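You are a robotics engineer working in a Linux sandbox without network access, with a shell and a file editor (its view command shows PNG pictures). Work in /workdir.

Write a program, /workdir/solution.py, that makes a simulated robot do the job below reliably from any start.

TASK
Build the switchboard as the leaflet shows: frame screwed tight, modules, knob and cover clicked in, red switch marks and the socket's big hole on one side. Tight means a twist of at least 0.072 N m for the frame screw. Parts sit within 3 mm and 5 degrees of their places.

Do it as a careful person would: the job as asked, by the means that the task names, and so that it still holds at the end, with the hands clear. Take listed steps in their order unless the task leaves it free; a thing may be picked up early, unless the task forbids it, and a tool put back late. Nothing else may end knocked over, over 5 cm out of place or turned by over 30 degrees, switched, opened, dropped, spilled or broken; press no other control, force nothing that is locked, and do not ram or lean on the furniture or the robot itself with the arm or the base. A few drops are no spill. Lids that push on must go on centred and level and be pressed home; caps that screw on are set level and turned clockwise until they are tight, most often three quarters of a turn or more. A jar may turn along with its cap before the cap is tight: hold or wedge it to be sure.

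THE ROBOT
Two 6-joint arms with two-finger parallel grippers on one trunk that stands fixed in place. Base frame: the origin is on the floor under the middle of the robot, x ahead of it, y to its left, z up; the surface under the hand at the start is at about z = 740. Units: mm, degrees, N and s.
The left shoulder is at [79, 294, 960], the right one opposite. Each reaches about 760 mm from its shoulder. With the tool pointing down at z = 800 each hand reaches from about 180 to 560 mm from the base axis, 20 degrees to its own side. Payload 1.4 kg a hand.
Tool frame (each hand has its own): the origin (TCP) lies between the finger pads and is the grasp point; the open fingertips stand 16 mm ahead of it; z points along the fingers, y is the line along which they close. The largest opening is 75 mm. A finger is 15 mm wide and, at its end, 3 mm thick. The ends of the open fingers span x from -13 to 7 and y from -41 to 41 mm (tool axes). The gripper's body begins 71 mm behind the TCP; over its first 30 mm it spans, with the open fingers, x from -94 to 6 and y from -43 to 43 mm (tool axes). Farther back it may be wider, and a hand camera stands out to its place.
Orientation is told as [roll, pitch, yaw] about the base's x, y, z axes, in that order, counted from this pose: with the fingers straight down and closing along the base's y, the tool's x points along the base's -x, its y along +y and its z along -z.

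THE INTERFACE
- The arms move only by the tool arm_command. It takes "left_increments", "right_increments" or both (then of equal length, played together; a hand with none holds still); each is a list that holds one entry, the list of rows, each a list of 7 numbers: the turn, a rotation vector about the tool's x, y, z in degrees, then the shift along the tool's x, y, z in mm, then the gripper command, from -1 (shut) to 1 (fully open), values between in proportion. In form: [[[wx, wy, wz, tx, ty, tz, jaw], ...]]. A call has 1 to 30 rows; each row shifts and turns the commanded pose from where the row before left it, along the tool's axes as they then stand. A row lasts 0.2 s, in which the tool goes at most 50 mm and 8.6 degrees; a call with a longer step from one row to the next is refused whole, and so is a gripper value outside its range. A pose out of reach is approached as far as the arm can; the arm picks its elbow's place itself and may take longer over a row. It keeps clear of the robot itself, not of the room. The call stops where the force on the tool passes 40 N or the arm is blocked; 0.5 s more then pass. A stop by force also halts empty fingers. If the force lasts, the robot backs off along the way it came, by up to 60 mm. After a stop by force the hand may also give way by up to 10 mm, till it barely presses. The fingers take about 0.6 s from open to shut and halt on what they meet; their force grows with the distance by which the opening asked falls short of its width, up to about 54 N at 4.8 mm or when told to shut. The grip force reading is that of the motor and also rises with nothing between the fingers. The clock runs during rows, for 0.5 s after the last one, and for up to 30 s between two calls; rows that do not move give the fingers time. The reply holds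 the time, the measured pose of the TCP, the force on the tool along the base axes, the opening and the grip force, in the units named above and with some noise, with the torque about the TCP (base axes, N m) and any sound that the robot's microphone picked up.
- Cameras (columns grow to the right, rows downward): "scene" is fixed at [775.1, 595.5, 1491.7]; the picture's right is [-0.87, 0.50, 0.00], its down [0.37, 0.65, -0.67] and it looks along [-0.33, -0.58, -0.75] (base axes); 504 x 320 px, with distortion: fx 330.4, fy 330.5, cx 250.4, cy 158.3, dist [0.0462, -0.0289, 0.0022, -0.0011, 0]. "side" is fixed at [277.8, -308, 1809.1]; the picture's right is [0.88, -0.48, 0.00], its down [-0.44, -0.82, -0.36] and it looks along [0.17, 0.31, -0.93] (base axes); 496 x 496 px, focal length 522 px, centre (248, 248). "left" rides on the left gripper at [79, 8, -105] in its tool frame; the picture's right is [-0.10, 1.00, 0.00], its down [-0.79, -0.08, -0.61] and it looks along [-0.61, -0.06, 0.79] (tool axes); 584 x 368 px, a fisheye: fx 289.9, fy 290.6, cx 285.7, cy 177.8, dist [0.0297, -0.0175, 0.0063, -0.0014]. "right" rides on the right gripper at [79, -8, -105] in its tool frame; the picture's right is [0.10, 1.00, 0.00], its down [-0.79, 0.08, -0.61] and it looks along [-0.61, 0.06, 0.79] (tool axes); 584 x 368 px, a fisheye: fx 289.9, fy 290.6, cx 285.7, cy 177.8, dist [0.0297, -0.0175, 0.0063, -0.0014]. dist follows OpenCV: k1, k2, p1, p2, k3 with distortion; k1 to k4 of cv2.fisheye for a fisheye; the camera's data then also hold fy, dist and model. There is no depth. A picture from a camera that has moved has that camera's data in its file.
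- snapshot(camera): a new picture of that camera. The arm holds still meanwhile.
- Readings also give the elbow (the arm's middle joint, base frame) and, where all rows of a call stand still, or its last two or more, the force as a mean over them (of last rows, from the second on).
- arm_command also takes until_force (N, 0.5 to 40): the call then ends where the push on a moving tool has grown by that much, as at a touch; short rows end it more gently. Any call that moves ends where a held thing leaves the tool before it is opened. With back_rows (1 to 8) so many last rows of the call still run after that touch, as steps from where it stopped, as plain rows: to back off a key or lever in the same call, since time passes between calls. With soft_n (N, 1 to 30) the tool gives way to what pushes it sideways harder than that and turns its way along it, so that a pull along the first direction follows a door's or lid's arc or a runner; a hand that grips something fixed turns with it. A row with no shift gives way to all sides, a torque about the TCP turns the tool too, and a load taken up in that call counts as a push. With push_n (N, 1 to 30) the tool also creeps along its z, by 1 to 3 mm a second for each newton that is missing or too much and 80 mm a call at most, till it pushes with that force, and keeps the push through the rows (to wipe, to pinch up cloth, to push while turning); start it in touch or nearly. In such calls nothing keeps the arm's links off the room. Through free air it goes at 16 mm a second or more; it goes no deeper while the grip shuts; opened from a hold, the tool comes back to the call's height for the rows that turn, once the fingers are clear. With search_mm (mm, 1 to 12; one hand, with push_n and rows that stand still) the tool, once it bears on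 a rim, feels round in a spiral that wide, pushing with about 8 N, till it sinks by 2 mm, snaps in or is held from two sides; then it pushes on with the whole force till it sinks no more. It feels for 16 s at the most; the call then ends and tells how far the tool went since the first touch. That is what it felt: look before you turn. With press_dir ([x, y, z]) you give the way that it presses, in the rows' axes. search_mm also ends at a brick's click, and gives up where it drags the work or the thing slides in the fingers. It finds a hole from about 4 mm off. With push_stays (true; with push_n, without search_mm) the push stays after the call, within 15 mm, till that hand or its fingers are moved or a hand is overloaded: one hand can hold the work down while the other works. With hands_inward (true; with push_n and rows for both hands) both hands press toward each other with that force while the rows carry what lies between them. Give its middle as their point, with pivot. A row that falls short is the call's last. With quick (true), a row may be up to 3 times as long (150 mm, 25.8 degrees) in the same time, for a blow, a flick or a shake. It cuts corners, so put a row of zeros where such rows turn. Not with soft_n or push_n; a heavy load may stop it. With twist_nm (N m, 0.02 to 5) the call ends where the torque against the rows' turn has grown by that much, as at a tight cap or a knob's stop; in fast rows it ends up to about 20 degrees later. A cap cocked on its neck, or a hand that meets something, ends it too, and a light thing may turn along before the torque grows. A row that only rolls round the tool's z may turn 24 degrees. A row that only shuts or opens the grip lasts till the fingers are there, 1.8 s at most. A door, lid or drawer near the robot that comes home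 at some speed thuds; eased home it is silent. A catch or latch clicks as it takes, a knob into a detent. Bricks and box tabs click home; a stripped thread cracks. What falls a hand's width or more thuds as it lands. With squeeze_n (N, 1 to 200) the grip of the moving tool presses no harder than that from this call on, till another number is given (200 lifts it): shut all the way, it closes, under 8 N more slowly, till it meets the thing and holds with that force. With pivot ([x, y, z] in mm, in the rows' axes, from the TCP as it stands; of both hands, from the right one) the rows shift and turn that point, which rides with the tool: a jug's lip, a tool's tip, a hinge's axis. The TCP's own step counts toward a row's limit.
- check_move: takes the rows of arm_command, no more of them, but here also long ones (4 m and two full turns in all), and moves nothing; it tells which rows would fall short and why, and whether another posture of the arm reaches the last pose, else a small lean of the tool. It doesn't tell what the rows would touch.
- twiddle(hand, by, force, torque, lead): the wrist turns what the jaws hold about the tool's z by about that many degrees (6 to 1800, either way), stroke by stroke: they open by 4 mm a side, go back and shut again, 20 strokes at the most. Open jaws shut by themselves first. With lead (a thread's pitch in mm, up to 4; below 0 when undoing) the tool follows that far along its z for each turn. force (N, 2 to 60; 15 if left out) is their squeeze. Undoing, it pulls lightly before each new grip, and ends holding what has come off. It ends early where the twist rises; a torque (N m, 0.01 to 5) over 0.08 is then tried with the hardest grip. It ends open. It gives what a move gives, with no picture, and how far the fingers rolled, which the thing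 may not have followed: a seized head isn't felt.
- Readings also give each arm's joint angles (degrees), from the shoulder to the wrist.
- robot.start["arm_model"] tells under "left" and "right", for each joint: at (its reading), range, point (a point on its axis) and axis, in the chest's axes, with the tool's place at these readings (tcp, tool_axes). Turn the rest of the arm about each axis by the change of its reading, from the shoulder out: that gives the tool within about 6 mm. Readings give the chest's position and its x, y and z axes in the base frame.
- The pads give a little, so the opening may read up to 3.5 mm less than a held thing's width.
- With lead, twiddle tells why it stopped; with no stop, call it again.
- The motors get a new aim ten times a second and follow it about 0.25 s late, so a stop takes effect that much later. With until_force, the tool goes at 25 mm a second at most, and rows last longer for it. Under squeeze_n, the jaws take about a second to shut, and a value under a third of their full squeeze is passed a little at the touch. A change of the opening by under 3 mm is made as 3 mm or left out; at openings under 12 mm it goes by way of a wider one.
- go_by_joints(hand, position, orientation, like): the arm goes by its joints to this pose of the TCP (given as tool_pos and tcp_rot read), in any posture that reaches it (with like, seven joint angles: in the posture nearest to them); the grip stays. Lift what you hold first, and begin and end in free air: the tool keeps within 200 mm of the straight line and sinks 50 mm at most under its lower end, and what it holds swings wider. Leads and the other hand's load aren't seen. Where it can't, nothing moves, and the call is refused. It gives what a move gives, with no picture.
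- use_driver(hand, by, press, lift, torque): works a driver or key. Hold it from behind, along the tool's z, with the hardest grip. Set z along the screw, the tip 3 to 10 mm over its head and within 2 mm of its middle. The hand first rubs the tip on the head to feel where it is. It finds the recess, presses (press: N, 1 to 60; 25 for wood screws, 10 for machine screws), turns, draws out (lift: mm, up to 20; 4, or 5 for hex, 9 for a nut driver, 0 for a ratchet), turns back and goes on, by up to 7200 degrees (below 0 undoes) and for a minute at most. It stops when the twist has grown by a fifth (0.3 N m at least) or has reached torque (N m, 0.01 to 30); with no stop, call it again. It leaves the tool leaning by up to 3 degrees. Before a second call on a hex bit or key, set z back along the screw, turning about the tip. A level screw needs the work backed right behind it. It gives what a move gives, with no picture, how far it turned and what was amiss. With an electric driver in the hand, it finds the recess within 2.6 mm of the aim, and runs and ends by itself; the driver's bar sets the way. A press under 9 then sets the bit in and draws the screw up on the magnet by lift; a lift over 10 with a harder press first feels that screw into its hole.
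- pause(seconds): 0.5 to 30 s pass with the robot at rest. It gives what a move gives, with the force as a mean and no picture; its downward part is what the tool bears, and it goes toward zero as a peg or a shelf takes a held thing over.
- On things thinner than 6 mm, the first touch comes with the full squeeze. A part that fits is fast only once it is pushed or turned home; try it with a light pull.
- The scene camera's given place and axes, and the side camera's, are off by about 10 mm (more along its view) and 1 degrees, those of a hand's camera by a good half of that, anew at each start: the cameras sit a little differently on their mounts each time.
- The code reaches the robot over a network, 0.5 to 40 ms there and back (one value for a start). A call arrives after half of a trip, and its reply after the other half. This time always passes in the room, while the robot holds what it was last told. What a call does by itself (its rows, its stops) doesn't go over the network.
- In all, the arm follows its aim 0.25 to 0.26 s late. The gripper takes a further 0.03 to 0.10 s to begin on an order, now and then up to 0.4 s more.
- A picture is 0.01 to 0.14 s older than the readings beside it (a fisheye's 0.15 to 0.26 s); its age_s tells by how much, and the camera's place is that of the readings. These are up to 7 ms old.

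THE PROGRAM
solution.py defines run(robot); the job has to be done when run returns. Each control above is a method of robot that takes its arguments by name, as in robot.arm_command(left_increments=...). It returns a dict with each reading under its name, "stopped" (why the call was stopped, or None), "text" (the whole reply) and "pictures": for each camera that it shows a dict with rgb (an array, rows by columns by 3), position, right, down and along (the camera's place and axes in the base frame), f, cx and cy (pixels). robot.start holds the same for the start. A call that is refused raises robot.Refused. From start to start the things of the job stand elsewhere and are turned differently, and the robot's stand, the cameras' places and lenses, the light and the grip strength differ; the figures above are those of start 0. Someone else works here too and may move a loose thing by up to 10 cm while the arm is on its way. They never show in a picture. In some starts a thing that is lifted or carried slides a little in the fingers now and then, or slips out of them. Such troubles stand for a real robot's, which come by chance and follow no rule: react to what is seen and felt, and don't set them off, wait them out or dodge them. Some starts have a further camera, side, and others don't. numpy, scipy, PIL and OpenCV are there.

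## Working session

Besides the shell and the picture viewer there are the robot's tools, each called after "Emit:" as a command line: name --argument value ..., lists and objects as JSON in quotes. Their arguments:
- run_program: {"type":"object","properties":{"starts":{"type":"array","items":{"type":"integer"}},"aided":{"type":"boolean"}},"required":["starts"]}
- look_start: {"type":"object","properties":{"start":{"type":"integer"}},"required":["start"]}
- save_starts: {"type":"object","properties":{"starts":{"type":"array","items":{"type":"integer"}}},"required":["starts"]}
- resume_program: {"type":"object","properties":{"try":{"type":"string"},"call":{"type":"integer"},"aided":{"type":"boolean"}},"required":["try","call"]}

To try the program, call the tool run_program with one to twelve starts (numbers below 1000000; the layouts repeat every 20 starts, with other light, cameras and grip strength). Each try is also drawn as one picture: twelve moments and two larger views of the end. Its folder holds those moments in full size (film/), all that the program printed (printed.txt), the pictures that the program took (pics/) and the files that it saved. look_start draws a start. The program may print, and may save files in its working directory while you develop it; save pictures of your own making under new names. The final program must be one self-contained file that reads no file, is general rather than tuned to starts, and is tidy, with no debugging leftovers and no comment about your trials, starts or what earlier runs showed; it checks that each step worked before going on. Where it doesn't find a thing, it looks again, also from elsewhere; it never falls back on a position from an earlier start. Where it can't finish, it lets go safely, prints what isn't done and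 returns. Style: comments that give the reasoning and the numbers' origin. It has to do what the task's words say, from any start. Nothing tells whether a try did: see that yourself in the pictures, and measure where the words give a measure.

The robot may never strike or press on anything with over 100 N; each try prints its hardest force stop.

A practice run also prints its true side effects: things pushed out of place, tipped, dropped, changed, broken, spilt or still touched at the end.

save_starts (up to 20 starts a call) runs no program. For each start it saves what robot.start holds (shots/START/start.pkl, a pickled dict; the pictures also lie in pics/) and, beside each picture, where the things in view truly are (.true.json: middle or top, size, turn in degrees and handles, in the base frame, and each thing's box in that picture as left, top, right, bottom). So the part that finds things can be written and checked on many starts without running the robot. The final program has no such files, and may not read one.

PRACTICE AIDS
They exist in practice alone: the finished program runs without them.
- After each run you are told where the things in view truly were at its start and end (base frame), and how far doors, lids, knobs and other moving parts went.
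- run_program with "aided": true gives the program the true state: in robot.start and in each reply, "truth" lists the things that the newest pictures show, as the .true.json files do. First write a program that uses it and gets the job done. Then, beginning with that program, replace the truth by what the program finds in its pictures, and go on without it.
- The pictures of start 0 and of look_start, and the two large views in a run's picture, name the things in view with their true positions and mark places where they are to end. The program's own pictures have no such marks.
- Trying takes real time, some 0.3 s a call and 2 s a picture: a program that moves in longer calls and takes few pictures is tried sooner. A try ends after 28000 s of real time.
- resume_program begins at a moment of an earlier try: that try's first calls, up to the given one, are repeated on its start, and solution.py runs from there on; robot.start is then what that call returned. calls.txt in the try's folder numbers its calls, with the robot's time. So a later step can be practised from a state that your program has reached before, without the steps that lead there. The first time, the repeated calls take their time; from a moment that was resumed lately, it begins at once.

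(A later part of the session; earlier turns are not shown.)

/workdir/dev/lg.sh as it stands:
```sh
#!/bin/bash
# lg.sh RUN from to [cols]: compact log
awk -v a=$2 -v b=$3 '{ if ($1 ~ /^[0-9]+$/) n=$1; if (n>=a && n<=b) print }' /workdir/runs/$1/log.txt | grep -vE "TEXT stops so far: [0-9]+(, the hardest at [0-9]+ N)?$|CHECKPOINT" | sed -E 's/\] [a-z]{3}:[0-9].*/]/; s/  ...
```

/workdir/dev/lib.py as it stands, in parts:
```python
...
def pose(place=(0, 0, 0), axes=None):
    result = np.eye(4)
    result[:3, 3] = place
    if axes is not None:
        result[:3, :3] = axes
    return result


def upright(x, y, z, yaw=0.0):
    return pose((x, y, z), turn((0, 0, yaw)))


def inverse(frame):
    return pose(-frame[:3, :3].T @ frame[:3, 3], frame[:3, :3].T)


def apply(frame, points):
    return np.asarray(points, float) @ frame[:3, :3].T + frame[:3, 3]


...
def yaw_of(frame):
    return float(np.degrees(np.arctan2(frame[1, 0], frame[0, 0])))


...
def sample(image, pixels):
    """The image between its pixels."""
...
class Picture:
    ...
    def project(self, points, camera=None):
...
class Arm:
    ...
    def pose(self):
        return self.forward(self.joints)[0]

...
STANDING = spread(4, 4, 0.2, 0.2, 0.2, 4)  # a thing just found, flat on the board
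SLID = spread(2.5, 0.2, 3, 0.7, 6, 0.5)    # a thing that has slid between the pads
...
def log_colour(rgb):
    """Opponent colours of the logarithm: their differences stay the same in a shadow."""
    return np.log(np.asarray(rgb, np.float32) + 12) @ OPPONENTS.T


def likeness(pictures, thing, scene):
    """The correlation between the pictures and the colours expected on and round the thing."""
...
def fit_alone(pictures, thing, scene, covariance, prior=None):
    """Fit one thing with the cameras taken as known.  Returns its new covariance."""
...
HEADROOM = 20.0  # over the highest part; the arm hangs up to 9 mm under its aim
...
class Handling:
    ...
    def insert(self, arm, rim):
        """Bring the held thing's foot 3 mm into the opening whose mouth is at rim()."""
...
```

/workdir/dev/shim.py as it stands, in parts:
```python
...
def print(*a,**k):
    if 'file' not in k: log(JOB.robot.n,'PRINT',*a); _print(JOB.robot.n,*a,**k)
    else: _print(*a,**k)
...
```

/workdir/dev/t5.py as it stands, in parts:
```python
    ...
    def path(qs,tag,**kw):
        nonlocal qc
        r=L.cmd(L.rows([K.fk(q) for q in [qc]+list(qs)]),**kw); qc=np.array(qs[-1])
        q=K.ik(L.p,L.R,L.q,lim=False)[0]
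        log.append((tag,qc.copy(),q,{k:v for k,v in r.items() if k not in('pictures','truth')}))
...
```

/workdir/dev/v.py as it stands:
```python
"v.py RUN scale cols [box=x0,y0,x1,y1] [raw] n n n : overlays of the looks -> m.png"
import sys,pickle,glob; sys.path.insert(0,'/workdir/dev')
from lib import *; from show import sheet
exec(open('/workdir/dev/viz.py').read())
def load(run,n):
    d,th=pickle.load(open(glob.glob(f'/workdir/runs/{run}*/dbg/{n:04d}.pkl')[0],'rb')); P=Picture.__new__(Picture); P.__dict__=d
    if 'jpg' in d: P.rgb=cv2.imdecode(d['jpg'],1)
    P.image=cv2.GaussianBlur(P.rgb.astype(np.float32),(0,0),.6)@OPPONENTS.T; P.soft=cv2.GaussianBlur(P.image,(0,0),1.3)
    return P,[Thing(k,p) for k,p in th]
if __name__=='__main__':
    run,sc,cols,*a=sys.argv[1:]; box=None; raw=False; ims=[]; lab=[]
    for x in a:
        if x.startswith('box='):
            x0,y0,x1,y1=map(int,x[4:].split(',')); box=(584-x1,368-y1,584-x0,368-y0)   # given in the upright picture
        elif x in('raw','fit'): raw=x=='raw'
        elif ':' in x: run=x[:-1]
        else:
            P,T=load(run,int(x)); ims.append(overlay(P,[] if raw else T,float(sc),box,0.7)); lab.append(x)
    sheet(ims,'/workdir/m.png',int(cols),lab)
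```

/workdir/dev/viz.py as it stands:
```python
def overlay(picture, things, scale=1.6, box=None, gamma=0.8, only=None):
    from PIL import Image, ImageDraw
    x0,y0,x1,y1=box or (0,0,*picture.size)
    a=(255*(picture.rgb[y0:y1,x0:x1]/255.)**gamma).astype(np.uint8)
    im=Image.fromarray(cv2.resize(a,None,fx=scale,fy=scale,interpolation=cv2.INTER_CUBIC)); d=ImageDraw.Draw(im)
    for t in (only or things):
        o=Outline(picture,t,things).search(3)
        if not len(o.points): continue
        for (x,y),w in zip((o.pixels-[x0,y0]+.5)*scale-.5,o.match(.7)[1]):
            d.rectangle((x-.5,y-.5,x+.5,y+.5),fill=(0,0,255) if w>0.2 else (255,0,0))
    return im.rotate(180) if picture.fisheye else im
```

```bash
cd /workdir && dev/lg.sh 029_start11 1427 1532 | grep -vE "rest<|move<go|moved (frame|soc|dim|swi|bell|fuse|ind|scr)" | cut -c1-150 | sed -E 's/ w [0-9.]+//' | awk '!/creep/ || NR%2==0' | head -90
```

```text
1427 LOOK right [0.1 0.2 0 0 0 -0]
 moved knob 0.93 [-0.3 -0.5 0 0.2 -0.7 0] [470.7 -137.8 804.9][0.3 -0.6 0.7] true [472, -136, 812] y-90 t0 z [804, 820]
1427 STEP 25 clicking the knob on
1430 r 2 [471.2 -136.5 834.1] lag [-2 -1.8 0.2] F [6.2 2.3 0.1] miss [0.6 1.3 2.9] close_in
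1432 LOOK right [-0.1 -0.4 -0.2 -0 0 -0]
 moved knob 0.98 [0 0.1 -0.2 -0 0.2 0] [470.7 -137.8 804.7][0.2 -0.4 0.7] true [472, -136, 812] y-90 t0 z [804, 820]
1434 r 2 [468.7 -138.2 822.1] lag [-1.4 -0.7 -1.9] F [-2.6 -1.5 -0.5] miss [-1.8 -0.1 -0.1] creep
1436 r 1 [470.5 -138.6 819.3] lag [-1.3 -0.2 -2.9] F [1.5 1.3 3.8] miss [-0.1 -0.7 1.1] creep
1437 r 5 [470.1 -138.8 818.9] lag [-13.2 -4.9 -22.1] F [-2.3 -2.3 7.7] bear_down<click
1438 r 4 [469.7 -139 818.5] lag [-21.1 -7.9 -32.9] F [-0.3 0 11.5] bear_down<click
1439 r 4 [469 -138.9 817.6] lag [-29 -11.3 -43.6] F [0.3 0.3 16.2] bear_down<click
1440 TEXT heard: snap
1440 r 4 [469.1 -139.3 816.3] lag [-35 -13.4 -51] F [-1.7 -0.6 18.4] bear_down<click
1441 r 5 [471.2 -139.7 818.9] lag [-0.2 1.3 0.8] F [2.4 1.5 -0.2] bear_down<click
1442 r 4 [471.5 -138.8 838.4] lag [-0.2 -0.9 5.6] F [0.9 0.7 -0.8] move<rise
1444 LOOK right [0.2 0.3 0.1 0 -0 -0]
 moved knob 0.97 [0 -0.6 -0 0 0 0] [470.9 -138.1 803.4][0.1 0.1 0.7] true [472, -136, 811] y-90 t0 z [803, 819]
1444 STEP 26 setting the cover
1448 LOOK left [-0.4 0.9 0.1 0.1 -0.1 -0.1]
 moved knob 1.00 [0.1 -0.1 -0.1 -0 -0 -0] [471.1 -138 803.2][0 0.1 0.7] true [472, -136, 811] y-90 t0 z [803, 819]
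1451 LOOK left [0.6 -0.5 0.6 -0 -0 -0]
 moved knob 0.80 [0 -0 -0.1 -0 -0 -0] [471.1 -138 803.2][-0 0.1 0.7] true [472, -136, 811] y-90 t0 z [803, 819]
1455 r 4 [666.4 -226.2 804.7] lag [-3.5 -2.5 -7.5] F [5 1.6 0.4] miss [0.5 1 0.2] pick
1457 LOOK right [0.4 -1 -1 -0 -0.1 0.1]
 moved knob 0.00 [-0 -0 -0 0 -0 -0] [471.1 -138 803.2][-0 0.1 0.7] true [472, -136, 811] y-90 t0 z [803, 819]
 moved cover 0.69 [1.6 -0.7 -0.4 -0.1 0.1 -0.1] [679.2 -76 757.2][0.1 0.2 -0] true [680, -74, 763] y-90 t0 z [758, 769]
1458 r 6 [666.3 -227.5 776.7] lag [-2.9 -2.4 -4.5] F [-15.2 -2.2 0.3] miss [-0.8 0.4 -2.7] pick
1460 LOOK right [0.3 -0.4 -0.4 -0 -0.1 0]
 moved knob 0.00 [-0 -0 -0 0 -0 0] [471.1 -138 803.2][-0 0.1 0.7] true [472, -136, 811] y-90 t0 z [803, 819]
1461 r 2 [666.6 -228.8 771.5] lag [-3 -1.3 -4.9] F [-7.7 -0.7 0.9] miss [0 -0.8 -0.1] creep
1463 r 1 [666.4 -228.6 762] lag [-3.9 -0.4 -4.1] F [1.4 0.6 0.8] miss [-0.3 -0.8 -0.7] creep
1465 r 1 [666.9 -227.2 759.7] lag [-3.6 -1.3 -3.8] F [5 0 -0.8] miss [0.3 0.6 0.1] creep
1466 r 3 [667 -227.8 759.1] lag [-3.7 -0.7 -3.3] F [-1.5 -0.3 0.4]  grip<pick
1467 r 4 [662.6 -227.8 770.8] lag [4.3 -0.1 13] F [-11.2 -1.1 -1.3] move<rise
1469 LOOK right [0.4 -0.2 -0 0 0 0]
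 moved knob 0.00 [0 -0 0 0 0 0] [471.1 -138 803.2][-0 0.1 0.7] true [472, -136, 811] y-90 t0 z [803, 819]
 held cover 0.68 dgrip [0.3 -0 0.2 0 0.1 -0.1] [674.6 -76.5 768.6][0 1.3 -0.1] true [676, -75, 774] y-90 t1 z [768, 781]
1472 r 2 [453.5 -226 835.5] lag [1.3 1.8 1.3] F [-3.2 -1 0.7] miss [-5.1 1.3 1.6] close_in
1474 LOOK right [-1.9 -0.9 0.2 -0.1 0.1 0.3]
 moved knob 0.15 [0 0 0 0 0 0] [471.1 -138 803.2][-0 0.1 0.7] true [425, -136, 819] y-90 t44 z [804, 835]
 held cover 0.54 dgrip [-0.3 0.1 0.2 0.1 0 0.1] [466.3 -74.7 833.8][-0 1.7 0.5] true [466, -73, 838] y-89 t1 z [831, 845]
1475 r 4 [458.1 -225.9 818.8] lag [1.2 0.4 2.2] F [0.7 -0.5 1.1] miss [-0.7 1.3 -1.1] close_in
1477 LOOK right [1.1 0.9 2 0.4 -0.4 -0.1]
 moved knob 0.10 [0.3 -0.3 0.1 0 0 0.1] [471.1 -138 803.2][0 0.1 0.7] true [472, -137, 815] y-90 t7 z [806, 825]
 held cover 0.65 dgrip [0.1 0 0 0 0 -0.1] [469.1 -72.8 812.9][-0.4 0.8 0.1] true [468, -72, 821] y-90 t1 z [814, 828]
1478 r 2 [460.6 -225.4 811.8] lag [-0.3 -1.5 -0.6] F [-0.5 0 1.3] miss [1.6 1.9 2.8] close_in
1480 LOOK right [0.8 0.2 0.4 -0.1 -0.3 -0.1]
 moved knob 0.45 [0.1 -0.1 0 -0.1 -0.1 0] [471.1 -138.1 803.2][-0.1 0 0.7] true [472, -137, 815] y-90 t7 z [806, 825]
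 held cover 0.63 dgrip [-0.2 0 0.1 0 0 0] [471 -73 808.7][-0 0.1 0.2] true [470, -72, 817] y-89 t0 z [811, 822]
1481 r 2 [462.1 -225.9 807.5] lag [-3.1 -2.8 -1.9] F [-0.5 1.2 0.7] miss [2.7 1.2 1.4] creep
1483 r 1 [460.8 -227.4 803.2] lag [-6.6 -2.8 -1.1] F [1.4 1.1 -0.2] miss [1.6 -0.1 0.2] creep
1485 r 1 [460.6 -228.3 803.2] lag [-9.6 -2.5 -1.4] F [1.2 1.1 -0.8] miss [1.5 -1 0.2] creep
1487 r 1 [460.2 -227.8 803.2] lag [-12 -2.3 -1.8] F [0.8 0.2 -2] miss [1.1 -0.5 0.2] creep
1490 LOOK right [-0.6 -0.2 -0.1 0 -0 0]
 moved knob 0.26 [0 0 0 -0 0 0] [471.1 -138.1 803.2][-0.1 0 0.7] true [472, -137, 815] y-90 t7 z [806, 825]
 held cover 0.53 dgrip [-0.1 0 0 0 0 -0] [472.4 -75.5 801.5][0.1 0.3 -0.2] true [473, -75, 810] y-90 t0 z [803, 816]
1492 r 1 [459.5 -228.4 805.8] lag [-14.2 0.5 -3.5] F [0.1 -1 0] miss [0.4 -1 1.9] creep
1494 r 1 [460.4 -227.7 804.6] lag [-15.8 1.7 -7.5] F [1.2 -0.7 1.7] miss [1.1 -0.4 1.6] creep
1496 r 1 [459.9 -227.3 803] lag [-17.3 1.7 -7.2] F [0.7 -0.2 0] miss [0.7 0 0.1] creep
1498 r 1 [459.7 -227.3 803.1] lag [-18.4 1.5 -7.5] F [0.2 -1.1 1.3] miss [0.5 0 0.2] creep
1500 LOOK right [-0.8 0.1 0.9 0.3 0 0]
 moved knob 0.36 [0 0 -0 0 -0 0] [471.1 -138.1 803.2][-0.1 -0 0.7] true [471, -136, 815] y-90 t7 z [806, 825]
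 held cover 0.59 dgrip [-0.2 0 0.1 0 0 0] [472.5 -75.2 800.2][-0.1 0.6 -0.2] true [472, -76, 809] y-90 t0 z [803, 816]
1501 r 1 [460.4 -227.1 803.1] lag [-19.5 1.3 -4.7] F [4.2 1.1 -0.1] miss [1.2 0.2 -2.8] creep
1503 r 1 [459 -227.4 804.4] lag [-19 1.4 -7] F [3.7 -1.2 -0.1] miss [-0.3 -0.1 1.5] creep
1505 LOOK right [-0.3 0.1 0.6 0.2 -0 0]
 moved knob 0.16 [0 0 -0 0 -0 0] [471.1 -138.1 803.2][-0.1 -0 0.7] true [469, -137, 816] y-90 t9 z [806, 826]
 held cover 0.60 dgrip [-0.1 0 0.1 0 0 0] [471.4 -75.4 801.3][-0.2 0.5 -0.2] true [470, -76, 811] y-90 t0 z [804, 817]
1506 r 1 [458.5 -227.6 805.4] lag [-18 1.6 -3.3] F [3.3 -0.4 -2.8] ease<release
1507 r 3 [447.6 -225.9 802.6] lag [-7.9 0.1 -0.8] F [1.5 -0.5 0] grip<release
1508 r 4 [448 -225.9 822.6] lag [-0.3 -0 4.9] F [-1.6 -0.8 -3] move<rise
1510 LOOK right [0.6 0 -0.1 -0 0 -0.1]
 moved case 0.10 [-0.2 0.9 0 -0 0 0.1] [470 -75 748][0 0 0] true [476, -74, 772] y-90 t7 z [748, 797]
 moved knob 0.50 [-0.1 0.9 0.1 -0 -0.1 0.1] [471.1 -138 803.3][-0.1 -0.1 0.7] true [472, -137, 815] y-90 t7 z [806, 825]
 moved cover 0.44 [-0.2 0.9 0 -0 -0 0.1] [471.3 -75.5 792.6][-0.2 0.5 -0.2] true [473, -74, 803] y-90 t7 z [792, 813]
1510 STEP 27 clicking the cover on
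1514 r 3 [469.8 -74.7 814.3] lag [-3.2 -1.1 -3.3] F [2 0.3 1.5] miss [-0.7 0.6 -1] close_in
1516 LOOK right [2 -2.4 1.3 -2.2 0.4 0.4]
 moved cover 0.81 [-0 0.2 0.7 -0.1 -2.4 -0.2] [471.4 -75.3 793.3][-0.3 -2 -0.3] true [473, -74, 803] y-90 t7 z [792, 813]
1518 r 1 [471.7 -75.1 808.3] lag [-5.2 -1.2 -4.6] F [7.8 2.9 2.2] miss [1 0.1 2] creep
1520 r 2 [471.6 -74.4 807] lag [-7.6 -1.2 -12] F [-9.6 -5.3 3.8] miss [1 0.8 4.7] creep
1521 r 5 [471.1 -74.8 806.7] lag [-18 -6.9 -23.5] F [0.2 0.2 7.1] bear_down<click
1522 r 4 [471.1 -75.6 806.4] lag [-25.4 -10.1 -35.3] F [-3.7 -1 9.5] bear_down<click
1523 r 4 [470.6 -75.7 805.8] lag [-32.5 -13.5 -47] F [-0.8 -1.2 14.6] bear_down<click
1524 TEXT heard: snap
1524 r 4 [470.9 -76.5 804.7] lag [-38.4 -15.4 -55.1] F [-1.4 -2.6 17.2] bear_down<click
1525 r 5 [471.5 -75 807.4] lag [-6.3 1.2 0.3] F [-1.4 -1.9 0.8] bear_down<click
1526 r 4 [472.4 -72.9 829.4] lag [-0.8 -1.9 3.1] F [4.2 2.3 -1.4] move<rise
1528 LOOK right [0.1 -0.4 0.8 -1.4 0.1 0.3]
 moved case 0.00 [-0.8 -0.4 0 -0 0 -0] [470 -75 748][0 0 0] true [476, -74, 772] y-90 t7 z [748, 797]
```

```bash
cd /workdir && dev/lg.sh 029_start11 1467 1474 | grep -vE "moved" | cut -c1-150; ls runs/029_start11/film; python3 dev/v.py 029_start11 1 2 raw 1469 1474 1477 1510
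```

```text
1467 r 4 [662.6 -227.8 770.8] lag [4.3 -0.1 13] F [-11.2 -1.1 -1.3] w 27 move<rise
1468 r 1 [663 -228.2 771.4] lag [3.9 0.3 12.4] F [0.2 -0.4 -2] w 27 rest<rise
1469 LOOK right [0.4 -0.2 -0 0 0 0]
 held cover 0.68 dgrip [0.3 -0 0.2 0 0.1 -0.1] [674.6 -76.5 768.6][0 1.3 -0.1] true [676, -75, 774] y-90 t1 z [768, 781]
1470 r 2 [659.1 -228.4 828.8] lag [3.5 -0.1 11.9] F [2.1 -0.3 -2.9] w 27 move<go
1471 r 7 [463.2 -230.2 839.4] lag [-4 2.9 2.9] F [2.5 -0.1 0.5] w 27 move<go
1472 r 2 [453.5 -226 835.5] lag [1.3 1.8 1.3] F [-3.2 -1 0.7] w 27 miss [-5.1 1.3 1.6] close_in
1473 r 1 [454.4 -225.9 835.7] lag [0.4 1.7 1.2] F [-2.3 -2 0.5] w 27 rest<close_in
1474 LOOK right [-1.9 -0.9 0.2 -0.1 0.1 0.3]
 held cover 0.54 dgrip [-0.3 0.1 0.2 0.1 0 0.1] [466.3 -74.7 833.8][-0 1.7 0.5] true [466, -73, 838] y-89 t1 z [831, 845]
00_0s.png
01_85s.png
02_118s.png
03_191s.png
04_312s.png
05_463s.png
06_734s.png
07_959s.png
08_1180s.png
09_1456s.png
10_1702s.png
11_2036s.png
```

View /workdir/m.png

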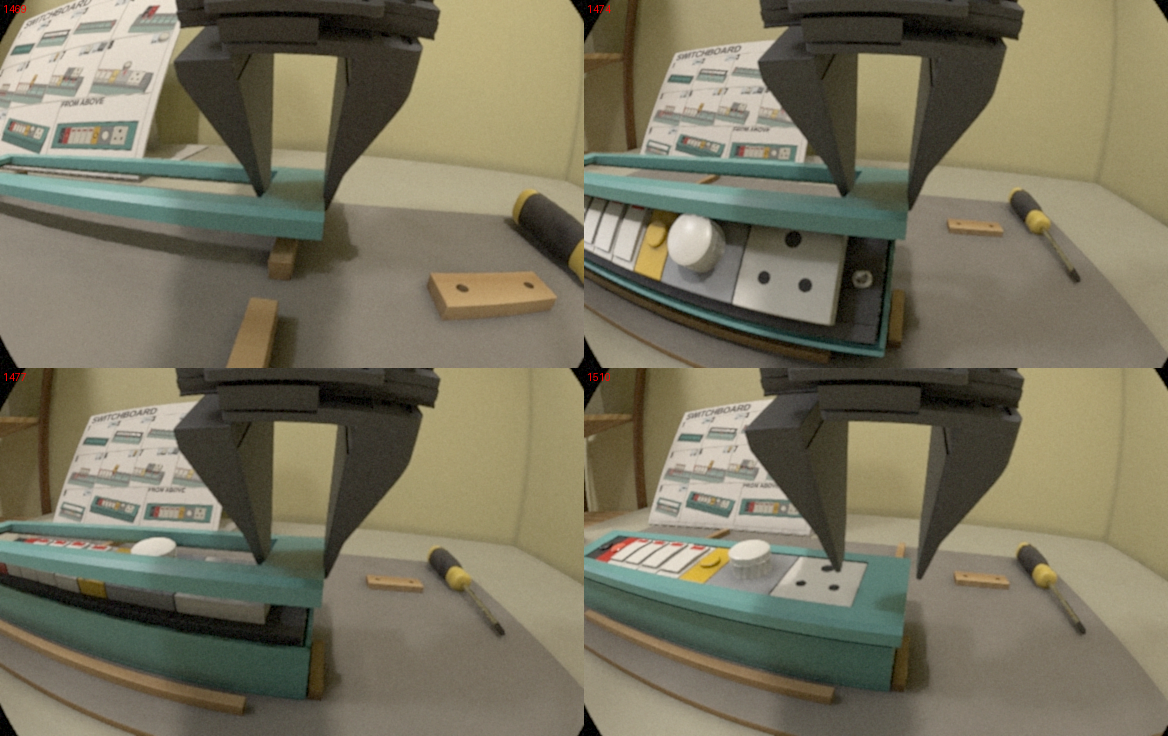

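```bash
cd /workdir && for r in "9 93 123" "9 146 168" "11 93 123" "11 146 181"; do set -- $r; echo == $r; dev/lg.sh 029_start$1 $2 $3 | grep -v "moved frame" | grep -vE "rest<|move<go|LOOK" | sed -E 's/ F \[[^]]*\]//; s/ w [0-9.]+//; s/ r [0-9]+ / /; s/ lag \[[^ ]* [^ ]* / lead[/; s/ miss \[[^]]*\]//; s/ dgrip \[[^]]*\]//' | cut -c1-110 | awk '{printf "%s; ", $0} END {print ""}'; done; for s in 9 11; do for k in 5 6; do n=$(grep "STEP $k " runs/029_start$s/log.txt | cut -d' ' -f1); dev/lg.sh 029_start$s $((n-45)) $n | grep -E "moved screw|TEXT|twist" | cut -c1-150; done; done
```

```text
== 9 93 123
 held screw 0.75 [470.2 74.9 804.9][0.3 0.7 2.7] true [470, 75, 816] y-90 t4 z [805, 827]; 95 [465.2 70.9 808.8] lead[1.7] creep; 96 [467.2 72 810.1] lead[4.4] creep; 97 [469.4 72.7 813.2] lead[2.2] creep; 98 [467.6 72.7 809.8] lead[1.6] creep; 99 [467.8 72.9 808.6] lead[0.4] creep; 100 [466 72.9 803.9] lead[2] creep; 101 [468.7 73.9 807.2] lead[-1.4] creep; 102 [468.2 74.2 804.5] lead[-4] creep; 103 [469.1 73.6 804.5] lead[-8.3] creep; 104 [469.8 73.1 804.7] lead[-12.9] creep; 105 [466.7 71.5 804.5] lead[-1.8] ease<sink; 106 [467.2 70.7 804.5] lead[-1.7] sink; 108 [465.5 69.7 796.1] lead[-2.4] feel_around<sink; 109 [464.9 70.9 795.8] lead[1.9] creep; 110 [465.7 72.3 797.3] lead[4.7] creep; 111 [467.6 72.7 796.5] lead[2.7] creep; 112 [469.1 71.3 795.3] lead[0.1] creep; 113 [468.1 72.9 794.9] lead[-2.1] creep; 114 [467.7 72.8 794.4] lead[-1.7] sink; 116 [467 73.3 791.8] lead[-8.3] feel_around<sink; 117 [467.1 73.2 792] lead[-7.5] creep; 118 [468.6 71.4 791.6] lead[-6.5] creep; 119 [467.5 71.8 792.5] lead[-2.9] ease<release; 120 [465.5 70 792.2] lead[-2.7] grip<release; 121 [464 69.1 810.7] lead[6.6] move<rise;  moved screw 1.00 [-0.8 0 -0.8 -0.1 -0.6 0.1] [469.5 72.9 778.5][-0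 -0.5 2.5] true [469, 73, 790] y-90 t0 z [7; 123 STEP 3 setting the right screw; 
== 9 146 168
 moved screw 0.00 [-0 0 0 -0 0 0] [469.6 72.8 778.5][-0.1 -0.5 2.5] true [469, 73, 790] y-90 t0 z [779, 801];  held screw 0.96 [472 -222 821.6][1.3 -7.1 2.3] true [471, -222, 832] y-90 t4 z [821, 844]; 147 [468.2 -223.2 818.1] lead[-0.7] close_in;  moved screw 0.00 [-0 0 -0 -0 -0 -0] [469.6 72.9 778.5][-0.1 -0.5 2.5] true [469, 73, 790] y-90 t0 z [779, 801;  held screw 0.92 [468.8 -221.9 802.7][0.3 0.2 2.4] true [468, -222, 814] y-90 t6 z [802, 825]; 150 [468.2 -222.3 815.9] lead[-1.2] creep; 151 [470.9 -222.4 813.4] lead[-0.9] creep; 152 [466.4 -222.2 809] lead[2.1] creep; 153 [467.4 -222.2 809.7] lead[2.6] creep; 154 [469.3 -222.4 810.7] lead[0.1] creep; 155 [471.4 -221.5 809.8] lead[-3.2] creep; 156 [468.9 -222.7 804.4] lead[-2.8] creep; 157 [468.7 -222.2 803.5] lead[-3.3] creep; 158 [468.9 -223.6 802.9] lead[-3.3] creep; 159 [469.1 -223.2 800.7] lead[-3.1] creep; 160 [468.8 -221.8 799.7] lead[-3.8] creep; 161 [468.9 -221.7 797.3] lead[-3.9] creep; 162 [469.1 -222.1 797.2] lead[-5.6] creep; 163 [469.4 -222.9 796.8] lead[-7] creep; 164 [469.2 -222.6 797.7] lead[-2.9] ease<release; 165 [468.4 -222.6 796.8] lead[-2] grip<release; 166 [465.9 -222.9 817.2] lead[4.6] move<rise;  moved screw 0.44 [-0.1 0 -0 0 0 -0] [469.4 -221.9 779.4][-0 0.1 2.4] true [470, -223, 792] y-91 t18 z [780, 8; 168 STEP 4 tightening the left screw; 
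== 11 93 123
93 [469.7 72.7 820.3] lead[-4.8] close_in;  held screw 0.70 [468.2 73 806][-0.2 -0.7 0.6] true [470, 75, 817] y-90 t3 z [805, 828]; 96 [468.9 72.6 816.8] lead[-4] creep; 97 [469.3 72.9 813.5] lead[-1.8] creep; 98 [469.9 73.5 814.5] lead[-2.5] creep; 99 [470.3 73.2 810.8] lead[-1] creep; 100 [469.1 73.4 809] lead[0.3] creep; 101 [469.7 71.9 808.5] lead[0.3] creep; 102 [470.2 71.8 808.1] lead[-1] creep; 103 [469.5 74.1 806.3] lead[-2.4] creep; 104 [472.1 74.5 806.7] lead[-5.9] creep; 105 [471.9 74.5 806.4] lead[-10.8] creep; 106 [471.3 73.3 807.1] lead[-2.8] ease<sink; 107 [469.2 70.5 807] lead[-2.8] sink; 109 [465.1 70.5 798.8] lead[-2.6] feel_around<sink; 110 [468 70.1 797] lead[1.4] creep; 111 [468.2 72.4 797.6] lead[5.1] creep; 112 [469.8 72.2 797.1] lead[1.9] creep; 113 [469.1 73.1 796.3] lead[-0.6] creep; 114 [469.6 72.6 796.4] lead[-0.7] sink; 116 [468.6 71.6 792.9] lead[-7.4] feel_around<sink; 117 [468.9 71.6 792.9] lead[-6.4] creep; 118 [468.7 72 793.1] lead[-5.7] creep; 119 [468.9 71.7 793.3] lead[-2.2] ease<release; 120 [468.5 72.1 793.3] lead[-2.2] grip<release; 121 [468.2 70.4 810.2] lead[8] move<rise;  moved screw 0.86 [-0.1 -0.6 -0.3 0 -0.5 0.1] [468.9 72.9 778.9][0.1 -0.4 0.6] true [470, 73, 790] y-90 t0 z [; 123 STEP 3 setting the right screw; 
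== 11 146 181
 moved screw 0.00 [0 0 0 -0 -0 0] [468.9 72.8 778.9][0 -0.4 0.6] true [470, 73, 790] y-90 t0 z [779, 801];  held screw 0.68 [467.9 -222.5 816.3][-0 0.3 0.3] true [469, -223, 828] y-90 t5 z [816, 839]; 147 [466.8 -222.6 822.9] lead[-3] close_in;  moved screw 0.00 [0 0 -0 -0 -0 -0] [468.9 72.8 778.9][0 -0.4 0.6] true [470, 73, 790] y-90 t0 z [779, 801];  held screw 0.83 [468 -222.2 810.4][0.8 -4.3 0.2] true [470, -222, 821] y-90 t6 z [809, 832]; 150 [466.7 -222.6 817.4] lead[-0.8] creep; 151 [470.2 -222.4 817.7] lead[-0.9] creep; 152 [470.3 -220.8 817.4] lead[-2.4] creep; 153 [468.8 -223 815] lead[-3.2] creep; 154 [468.6 -223.8 810.8] lead[-1.8] creep; 155 [468.9 -222.6 810.8] lead[-2.1] creep; 156 [468.3 -223.5 808.3] lead[-1.7] creep; 157 [468.7 -221.8 806.6] lead[-1.5] creep; 158 [470.2 -223 806.2] lead[-2.6] creep; 159 [471.6 -222.5 805.4] lead[-4.6] creep; 160 [471.5 -222.3 805.2] lead[-8.1] creep; 161 [471.9 -222.6 805.3] lead[-13.4] creep; 162 [467.8 -222.3 805.2] lead[-2.1] ease<sink; 163 [466.2 -222.9 804.9] lead[-1.9] sink; 165 [464.4 -222.9 798.6] lead[-1.6] feel_around<sink; 166 [464.7 -222.5 798.4] lead[-0.7] creep; 167 [465.2 -223.3 798.4] lead[0.3] creep; 168 [468.2 -222.5 797.6] lead[-1.5] creep; 169 [468.6 -223 795.6] lead[-3.1] creep; 170 [468.6 -222.8 795.5] lead[-6.4] creep; 171 [468.8 -221.8 795.4] lead[-9.6] creep; 172 [468.7 -221.7 795.7] lead[-2.3] ease<sink; 173 [469.1 -223.3 795.9] lead[-2.5] sink; 175 [469.1 -222.6 795.5] lead[-7.7] feel_around<sink; 176 [469.1 -222.4 795.3] lead[-10.8] creep; 177 [466.9 -223.7 795.3] lead[-2.2] ease<release; 178 [466.9 -223 794.4] lead[-1.3] grip<release; 179 [466 -223.2 815.8] lead[3.5] move<rise;  moved screw 0.85 [-0.6 -0.3 -0.5 0.4 -0.4 -0.2] [469.1 -222.9 778.6][0.4 -0.2 0.5] true [470, -223,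 790] y-89; 181 STEP 4 tightening the left screw; 
257 l 28 [470 73.2 790.8] lag [-5.2 2.3 -9] F [2.5 -2.5 3.5] w 7.8 {'twist_nm': 0.09} sweep<tighten
 moved screw 0.00 [0 0 0 -0 -0 0] [469.5 -221.8 779.4][-0 0.1 2.3] true [469, -222, 790] y-91 t0 z [779, 801]
267 l 28 [470.5 73.3 791.1] lag [-5.7 2.1 -9.4] F [7.1 -5.6 1.9] w 7.8 {'twist_nm': 0.09} sweep<tighten
 moved screw 0.00 [0.1 -0.1 0 0 0 -0.1] [469.5 -221.8 779.4][-0 0.1 2.3] true [469, -222, 790] y-91 t0 z [779, 801]
277 l 28 [469.7 73.6 790.5] lag [-4.9 1.8 -8.7] F [-4.9 3.4 3.3] w 7.8 {'twist_nm': 0.09} sweep<tighten
 moved screw 0.00 [0.1 -0.1 0 -0 -0 0] [469.5 -221.8 779.4][-0 0.1 2.3] true [469, -222, 790] y-91 t0 z [779, 801]
287 TEXT stopped in row 15 (left hand): the torque grew by the amount asked; the commanded pose is now the measured one
287 l 28 [469 72.3 791.5] lag [-12.4 0.8 -6.3] F [-0.7 0.5 -1.4] w 7.8 {'twist_nm': 0.09} sweep<tighten
 moved screw 0.81 [-0.6 0 -0.9 -0.2 0.1 -0] [470.1 73.2 773.6][0.3 -0.2 2.4] true [469, 74, 785] y-126 t0 z [774, 796]
 moved screw 0.00 [-0.6 -0 -0 0 0 -0] [469.5 -221.9 779.4][-0 0.1 2.3] true [469, -222, 790] y-91 t0 z [779, 801]
296 TEXT stopped in row 4 (left hand): the torque grew by the amount asked; the commanded pose is now the measured one
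296 l 25 [470.6 72 789.9] lag [-0.4 -2 -10.9] F [2.2 -1.1 1] w 7.5 {'twist_nm': 0.09} sweep<tighten
 moved screw 0.87 [0.8 0.1 -0.2 -0.1 0 -0.1] [470.1 73.1 773.4][0.3 -0.1 2.4] true [470, 74, 785] y-125 t0 z [774, 796]
 moved screw 0.00 [0.4 0.1 0 0 0 -0.1] [469.5 -221.9 779.4][-0 0.1 2.3] true [469, -222, 790] y-91 t0 z [779, 801]
389 r 28 [469.1 -224.4 790.1] lag [-5.2 0.7 -6.5] F [3.8 0.8 5.3] w 7.8 {'twist_nm': 0.09} sweep<tighten
 moved screw 0.62 [-0.4 -0.1 -0.7 -0.1 -0.1 -0.1] [470.1 -222.5 774.8][0.4 -0.5 2.4] true [469, -222, 786] y43 t0 z [775, 797]
399 r 28 [469.9 -223.1 790.2] lag [-5.9 -0.6 -6.6] F [4.4 0 4.6] w 7.8 {'twist_nm': 0.09} sweep<tighten
 moved screw 0.59 [0.2 0.2 -0.8 -0 -0.1 0.1] [470.2 -222.5 774][0.4 -0.6 2.4] true [469, -222, 786] y-166 t0 z [775, 797]
409 r 28 [469.5 -223.1 790.2] lag [-5.4 -0.6 -6.6] F [-0.3 -1.5 3.9] w 7.8 {'twist_nm': 0.09} sweep<tighten
 moved screw 0.85 [0.2 0 -0.8 -0.1 -0.2 0] [470.3 -222.5 773.3][0.2 -0.8 2.4] true [469, -222, 785] y-16 t0 z [774, 796]
419 TEXT stopped in row 13 (right hand): the torque grew by the amount asked; the commanded pose is now the measured one
419 r 28 [469.2 -223.7 791.3] lag [-4 -8.3 -7.2] F [3.2 1.1 0.9] w 7.8 {'twist_nm': 0.09} sweep<tighten
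 moved screw 0.86 [-0.2 -0.1 0.1 -0.1 -0.2 -0] [470.3 -222.5 773.4][0.2 -0.9 2.4] true [469, -222, 785] y-97 t0 z [774, 796]
428 TEXT stopped in row 4 (right hand): the torque grew by the amount asked; the commanded pose is now the measured one
428 r 25 [470.3 -222.2 790.3] lag [1.3 1.7 -5.9] F [1.2 1.1 -0.4] w 7.5 {'twist_nm': 0.09} sweep<tighten
 moved screw 0.86 [0.2 -0.2 -0.1 -0 -0 -0] [470.3 -222.5 773.3][0.1 -0.9 2.4] true [470, -222, 785] y-99 t0 z [774, 796]
270 l 28 [470.8 73.1 790.3] lag [-6.4 2.3 -9] F [2.8 -1.9 5.2] w 7.8 {'twist_nm': 0.09} sweep<tighten
 moved screw 0.00 [0.1 0.1 -0 0 -0 -0] [469.5 -222.8 778.3][0.6 -0.3 0.4] true [469, -222, 790] y-89 t0 z [779, 801]
280 l 28 [469.9 73.5 790.9] lag [-5.6 2 -9.5] F [3.5 -2.2 3.4] w 7.8 {'twist_nm': 0.09} sweep<tighten
 moved screw 0.00 [-0.5 0.1 0 0 0 -0] [469.5 -222.8 778.3][0.6 -0.3 0.4] true [469, -222, 790] y-89 t0 z [779, 801]
290 l 28 [470.6 72.7 791] lag [-6.3 2.7 -9.7] F [5 -3.2 2.1] w 7.8 {'twist_nm': 0.09} sweep<tighten
 moved screw 0.00 [0 -0 -0 0 -0 -0.1] [469.6 -222.8 778.2][0.6 -0.3 0.4] true [469, -222, 790] y-90 t0 z [779, 801]
300 TEXT stopped in row 10 (left hand): the torque grew by the amount asked; the commanded pose is now the measured one
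300 l 28 [469.2 72 791.3] lag [-11.3 -4.9 -9.5] F [3.6 -2 0.5] w 7.8 {'twist_nm': 0.09} sweep<tighten
 moved screw 0.00 [-0.2 0 0 0 -0 -0.1] [469.6 -222.8 778.2][0.6 -0.3 0.4] true [469, -222, 790] y-90 t0 z [779, 801]
309 TEXT stopped in row 7 (left hand): the torque grew by the amount asked; the commanded pose is now the measured one
309 l 25 [468.1 71.4 791] lag [2.7 0.3 -10.6] F [6.2 -1.9 1.6] w 7.8 {'twist_nm': 0.09} sweep<tighten
 moved screw 0.00 [-0.4 -0.3 0 -0 -0 -0] [469.6 -222.8 778.2][0.6 -0.3 0.4] true [469, -222, 790] y-89 t0 z [779, 801]
401 r 28 [470.1 -222.4 790.5] lag [-6 -1.4 -8] F [2 -0.7 3.8] w 7.8 {'twist_nm': 0.09} sweep<tighten
 moved screw 0.69 [0.8 -0.2 -0.6 -0 -0 0.1] [470.3 -222.7 774.2][0.2 -0.8 0.5] true [470, -222, 786] y41 t0 z [775, 797]
411 r 28 [469.8 -222.4 790.8] lag [-5.6 -1.3 -8.3] F [7.9 0.6 2.4] w 7.8 {'twist_nm': 0.09} sweep<tighten
 moved screw 0.84 [-0.1 0.1 -0.2 0.1 0 -0] [470.3 -222.7 774][0.4 -0.8 0.5] true [470, -222, 786] y-168 t0 z [775, 797]
421 r 28 [469 -222.4 790.4] lag [-4.8 -1.4 -7.9] F [2.6 -1.1 3.8] w 7.8 {'twist_nm': 0.09} sweep<tighten
 moved screw 0.73 [-0.6 -0.2 -0.3 0.1 -0 -0.1] [470.3 -222.6 773.7][0.4 -0.8 0.5] true [470, -222, 785] y-18 t0 z [774, 796]
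431 TEXT stopped in row 12 (right hand): the torque grew by the amount asked; the commanded pose is now the measured one
431 r 28 [468.6 -224.2 791.5] lag [-8 -5.2 -10.9] F [2.1 1.1 -0.5] w 7.8 {'twist_nm': 0.09} sweep<tighten
 moved screw 0.67 [0.4 -0 -0.3 0 0 0] [470.3 -222.6 773.4][0.5 -0.8 0.5] true [470, -222, 785] y-99 t0 z [774, 796]
440 TEXT stopped in row 5 (right hand): the torque grew by the amount asked; the commanded pose is now the measured one
440 r 25 [469.1 -222.5 790.6] lag [2.6 -0 -6.4] F [1 0 0] w 7.5 {'twist_nm': 0.09} sweep<tighten
 moved screw 0.92 [-0.5 -0.1 -0.1 -0 -0 0] [470.2 -222.5 773.3][0.5 -0.8 0.5] true [470, -222, 785] y-100 t0 z [774, 796]
```

```bash
cd /workdir && dev/lg.sh 029_start9 1208 1229 | grep -E "LOOK|dimmer|grip<" | cut -c1-150; grep -E "^12(1|2)[0-9] LOOK" runs/029_start9/log.txt | cut -c1-220; n=$(grep -E "^12(1|2)[0-9] LOOK" runs/029_start9/log.txt | cut -d' ' -f1 | tr '\n' ' '); python3 dev/v.py 029_start9 2 2 box=140,90,440,330 raw $(echo $n | cut -d' ' -f2,3) fit $(echo $n | cut -d' ' -f2,3)
```

```text
1208 LOOK right [0.1 0 0.1 0 0 0]
1208 STEP 20 setting the dimmer in slot 8
1214 LOOK right [0.9 1.1 0 0.1 0 -0.1]
1217 LOOK right [0.1 -0.1 0.2 -0 -0 0]
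1223 r 3 [457.2 -311 770.3] lag [-2.8 -2.3 -0.8] F [6.7 -0.7 0.2] w 48.3  grip<pick
1226 LOOK right [-0.1 -0.5 0.4 -0 -0 0]
 held dimmer 0.48 dgrip [2.2 0 0.2 0.1 -7.9 -0.1] [461 -310.3 766.6][-0.1 -7.4 0.1] true [461, -309, 787] y-90 t0 z [767, 808]
1229 PRINT Trouble with setting the dimmer in slot 8: the right arm does not reach [471, -137, 855]
1214 LOOK right [ 0.9  1.1  0.   0.1  0.  -0.1] cas:1.0 rai:0.9 soc:1.0 swi:1.0 kno:0.9 blo:1.0 swi:1.0 bel:0.9 dim:0.9 swi:1.0 fra:0.9
1217 LOOK right [ 0.1 -0.1  0.2 -0.  -0.   0. ] cas:1.0 rai:0.9 soc:1.0 swi:1.0 kno:0.9 blo:1.0 bel:0.9 dim:0.9 swi:1.0 fra:0.9 scr:0.9
1226 LOOK right [-0.1 -0.5  0.4 -0.  -0.   0. ] cas:1.0 rai:0.9 soc:0.9 swi:1.0 kno:1.0 blo:1.0 bel:0.8 dim:0.5 swi:1.0 fra:0.9 scr:0.9
```

View /workdir/m.png

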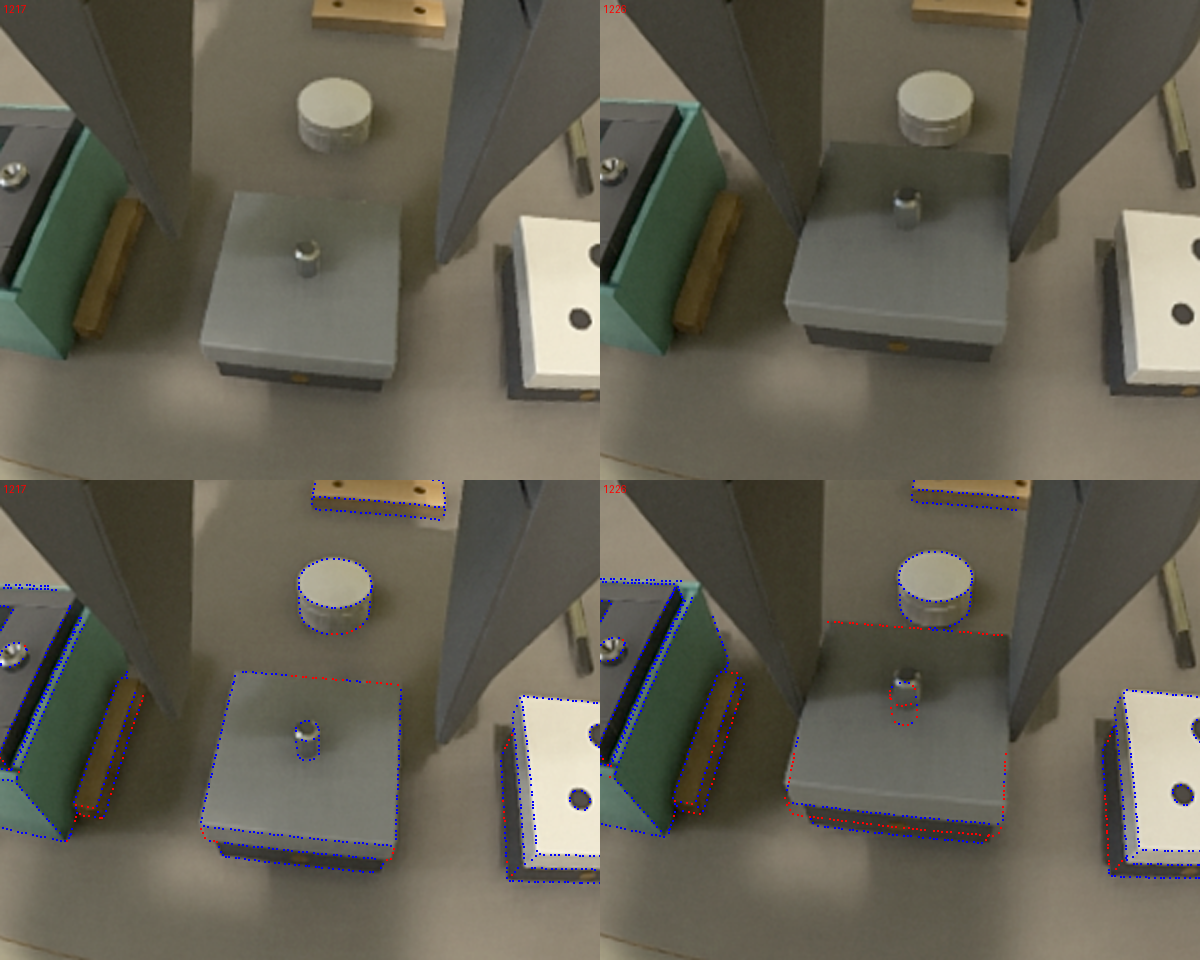

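```bash
cd /workdir
python3 - <<'EOF'
import sys; sys.path.insert(0,'/workdir/dev')
from v import *
P,T=load('029_start9',1217)
d=[t for t in T if t.kind=='dimmer'][0]
# rectified view of the near end face
y,z=np.meshgrid(np.arange(10,-10,-.05),np.arange(14,-1,-.05))
pts=apply(d.pose,np.stack([0*y-22.2,y,z],-1))
im=sample(P.rgb,P.project(pts)).astype(np.uint8)
br=(im[...,0].astype(int)-im[...,2])>0.5*((im[...,0].astype(int)-im[...,2]).max()+8)
br&=z>1.5
print(y[br].min(),y[br].max(),z[br].min(),z[br].max(),im[br].mean(0),im[60:80,20:60].mean((0,1)))
P,T=load('029_start9',1226)
for n in (1214,1217):
    P,T=load('029_start9',n)
    s=[t for t in T if t.kind=='socket'][0]
    print(sample(P.rgb,P.project(apply(s.pose,[(0,0,30),(-22.2,0,7),(-22,10,5)]))))
EOF
```

```text
-2.100000000000172 1.9499999999998856 3.649999999999853 9.649999999999938 [41.3734057  31.71709634 14.45915875] [30.37875 29.56875 24.3825 ]
[[231.40463115 222.2334137  193.17121745]
 [ 79.48299491  61.27040905  33.07541698]
 [ 42.46604156  38.46604156  32.04963142]]
[[233.86812841 224.84492991 193.86812841]
 [ 80.26467574  62.32621444  34.72626054]
 [ 41.65965231  37.71820068  32.30876199]]
```

```bash
cd /workdir && cat > dev/q1.py <<'EOF'
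import sys; sys.path.insert(0,'/workdir/dev')
from v import *
import glob,os
np.set_printoptions(precision=2,suppress=True)
def brass(P,d):
    # yellowness at the latches minus beside them, on the end that faces the camera
    eye=apply(inverse(d.pose),P.pose[:3,3]); s=np.sign(eye[0])
    pts=np.array([[(s*22.2,y,z) for z in (5,6.5,8)] for y in (0,-8,8)])
    c=log_colour(sample(P.rgb,P.project(apply(d.pose,pts))))[...,2]
    return float(c[0].max()-c[1:].mean()), abs(eye[0])
for run in ('029_start6','029_start8','029_start9','029_start11'):
    for f in sorted(glob.glob(f'/workdir/runs/{run}/dbg/*.pkl')):
        n=int(os.path.basename(f)[:4])
        if not(n<16 or 1210<n<1222 and run[-1]=='9' or 1250<n<1260 and run[-2:]=='11'): continue
        P,T=load(run,n); d=[t for t in T if t.kind=='dimmer']
        if not d: continue
        d=d[0]; p0=d.pose; out=[]
        for yaw in 0,90:
            d.pose=p0@upright(0,0,0,yaw); fit_alone([P],d,T,STANDING); out.append((d.quality,likeness([P],d,T),*brass(P,d)))
        if out[0][0]>0: print(run,n,round(yaw_of(p0)),np.array(out[0]),np.array(out[1]))
EOF
python3 dev/q1.py
```

```text
029_start6 4 -4 [  0.92   0.71   0.14 107.32] [  0.85   0.67   0.06 217.94]
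029_start6 7 -4 [ 0.91  0.86  0.06 86.46] [  0.86   0.8   -0.01 128.84]
029_start6 10 -4 [ 0.69  0.67  0.02 70.14] [ 0.84  0.61 -0.02 21.93]
029_start8 4 0 [  0.92   0.85   0.13 101.53] [  0.9    0.81   0.   219.29]
029_start8 7 0 [ 0.95  0.86  0.08 83.15] [  0.9    0.79   0.03 134.04]
029_start8 10 0 [ 0.72  0.63  0.03 72.63] [ 0.83  0.59  0.02 21.82]
029_start9 4 -3 [  0.94   0.86   0.12 109.46] [  0.87   0.81   0.02 216.23]
029_start9 7 -3 [ 0.94  0.86  0.16 91.15] [  0.81   0.78   0.02 126.97]
029_start9 10 -3 [ 0.74  0.61  0.04 73.39] [ 0.85  0.57 -0.   16.14]
029_start9 1214 -3 [ 0.92  0.7   0.34 79.85] [ 0.72  0.66  0.   11.51]
029_start9 1217 -3 [ 0.88  0.6   0.47 79.57] [ 0.69  0.57  0.01 11.42]
029_start11 4 -1 [  0.93   0.86   0.14 119.54] [  0.83   0.83   0.03 224.73]
029_start11 7 -1 [ 0.93  0.86  0.12 99.71] [  0.78   0.8    0.01 134.39]
029_start11 10 -1 [ 0.94  0.69  0.13 88.94] [ 0.82  0.67  0.01 24.67]
029_start11 1253 -1 [ 0.95  0.82  0.43 92.98] [ 0.75  0.79 -0.    9.12]
029_start11 1256 -1 [ 0.81  0.69  0.47 91.41] [ 0.62  0.67  0.01 10.13]
```

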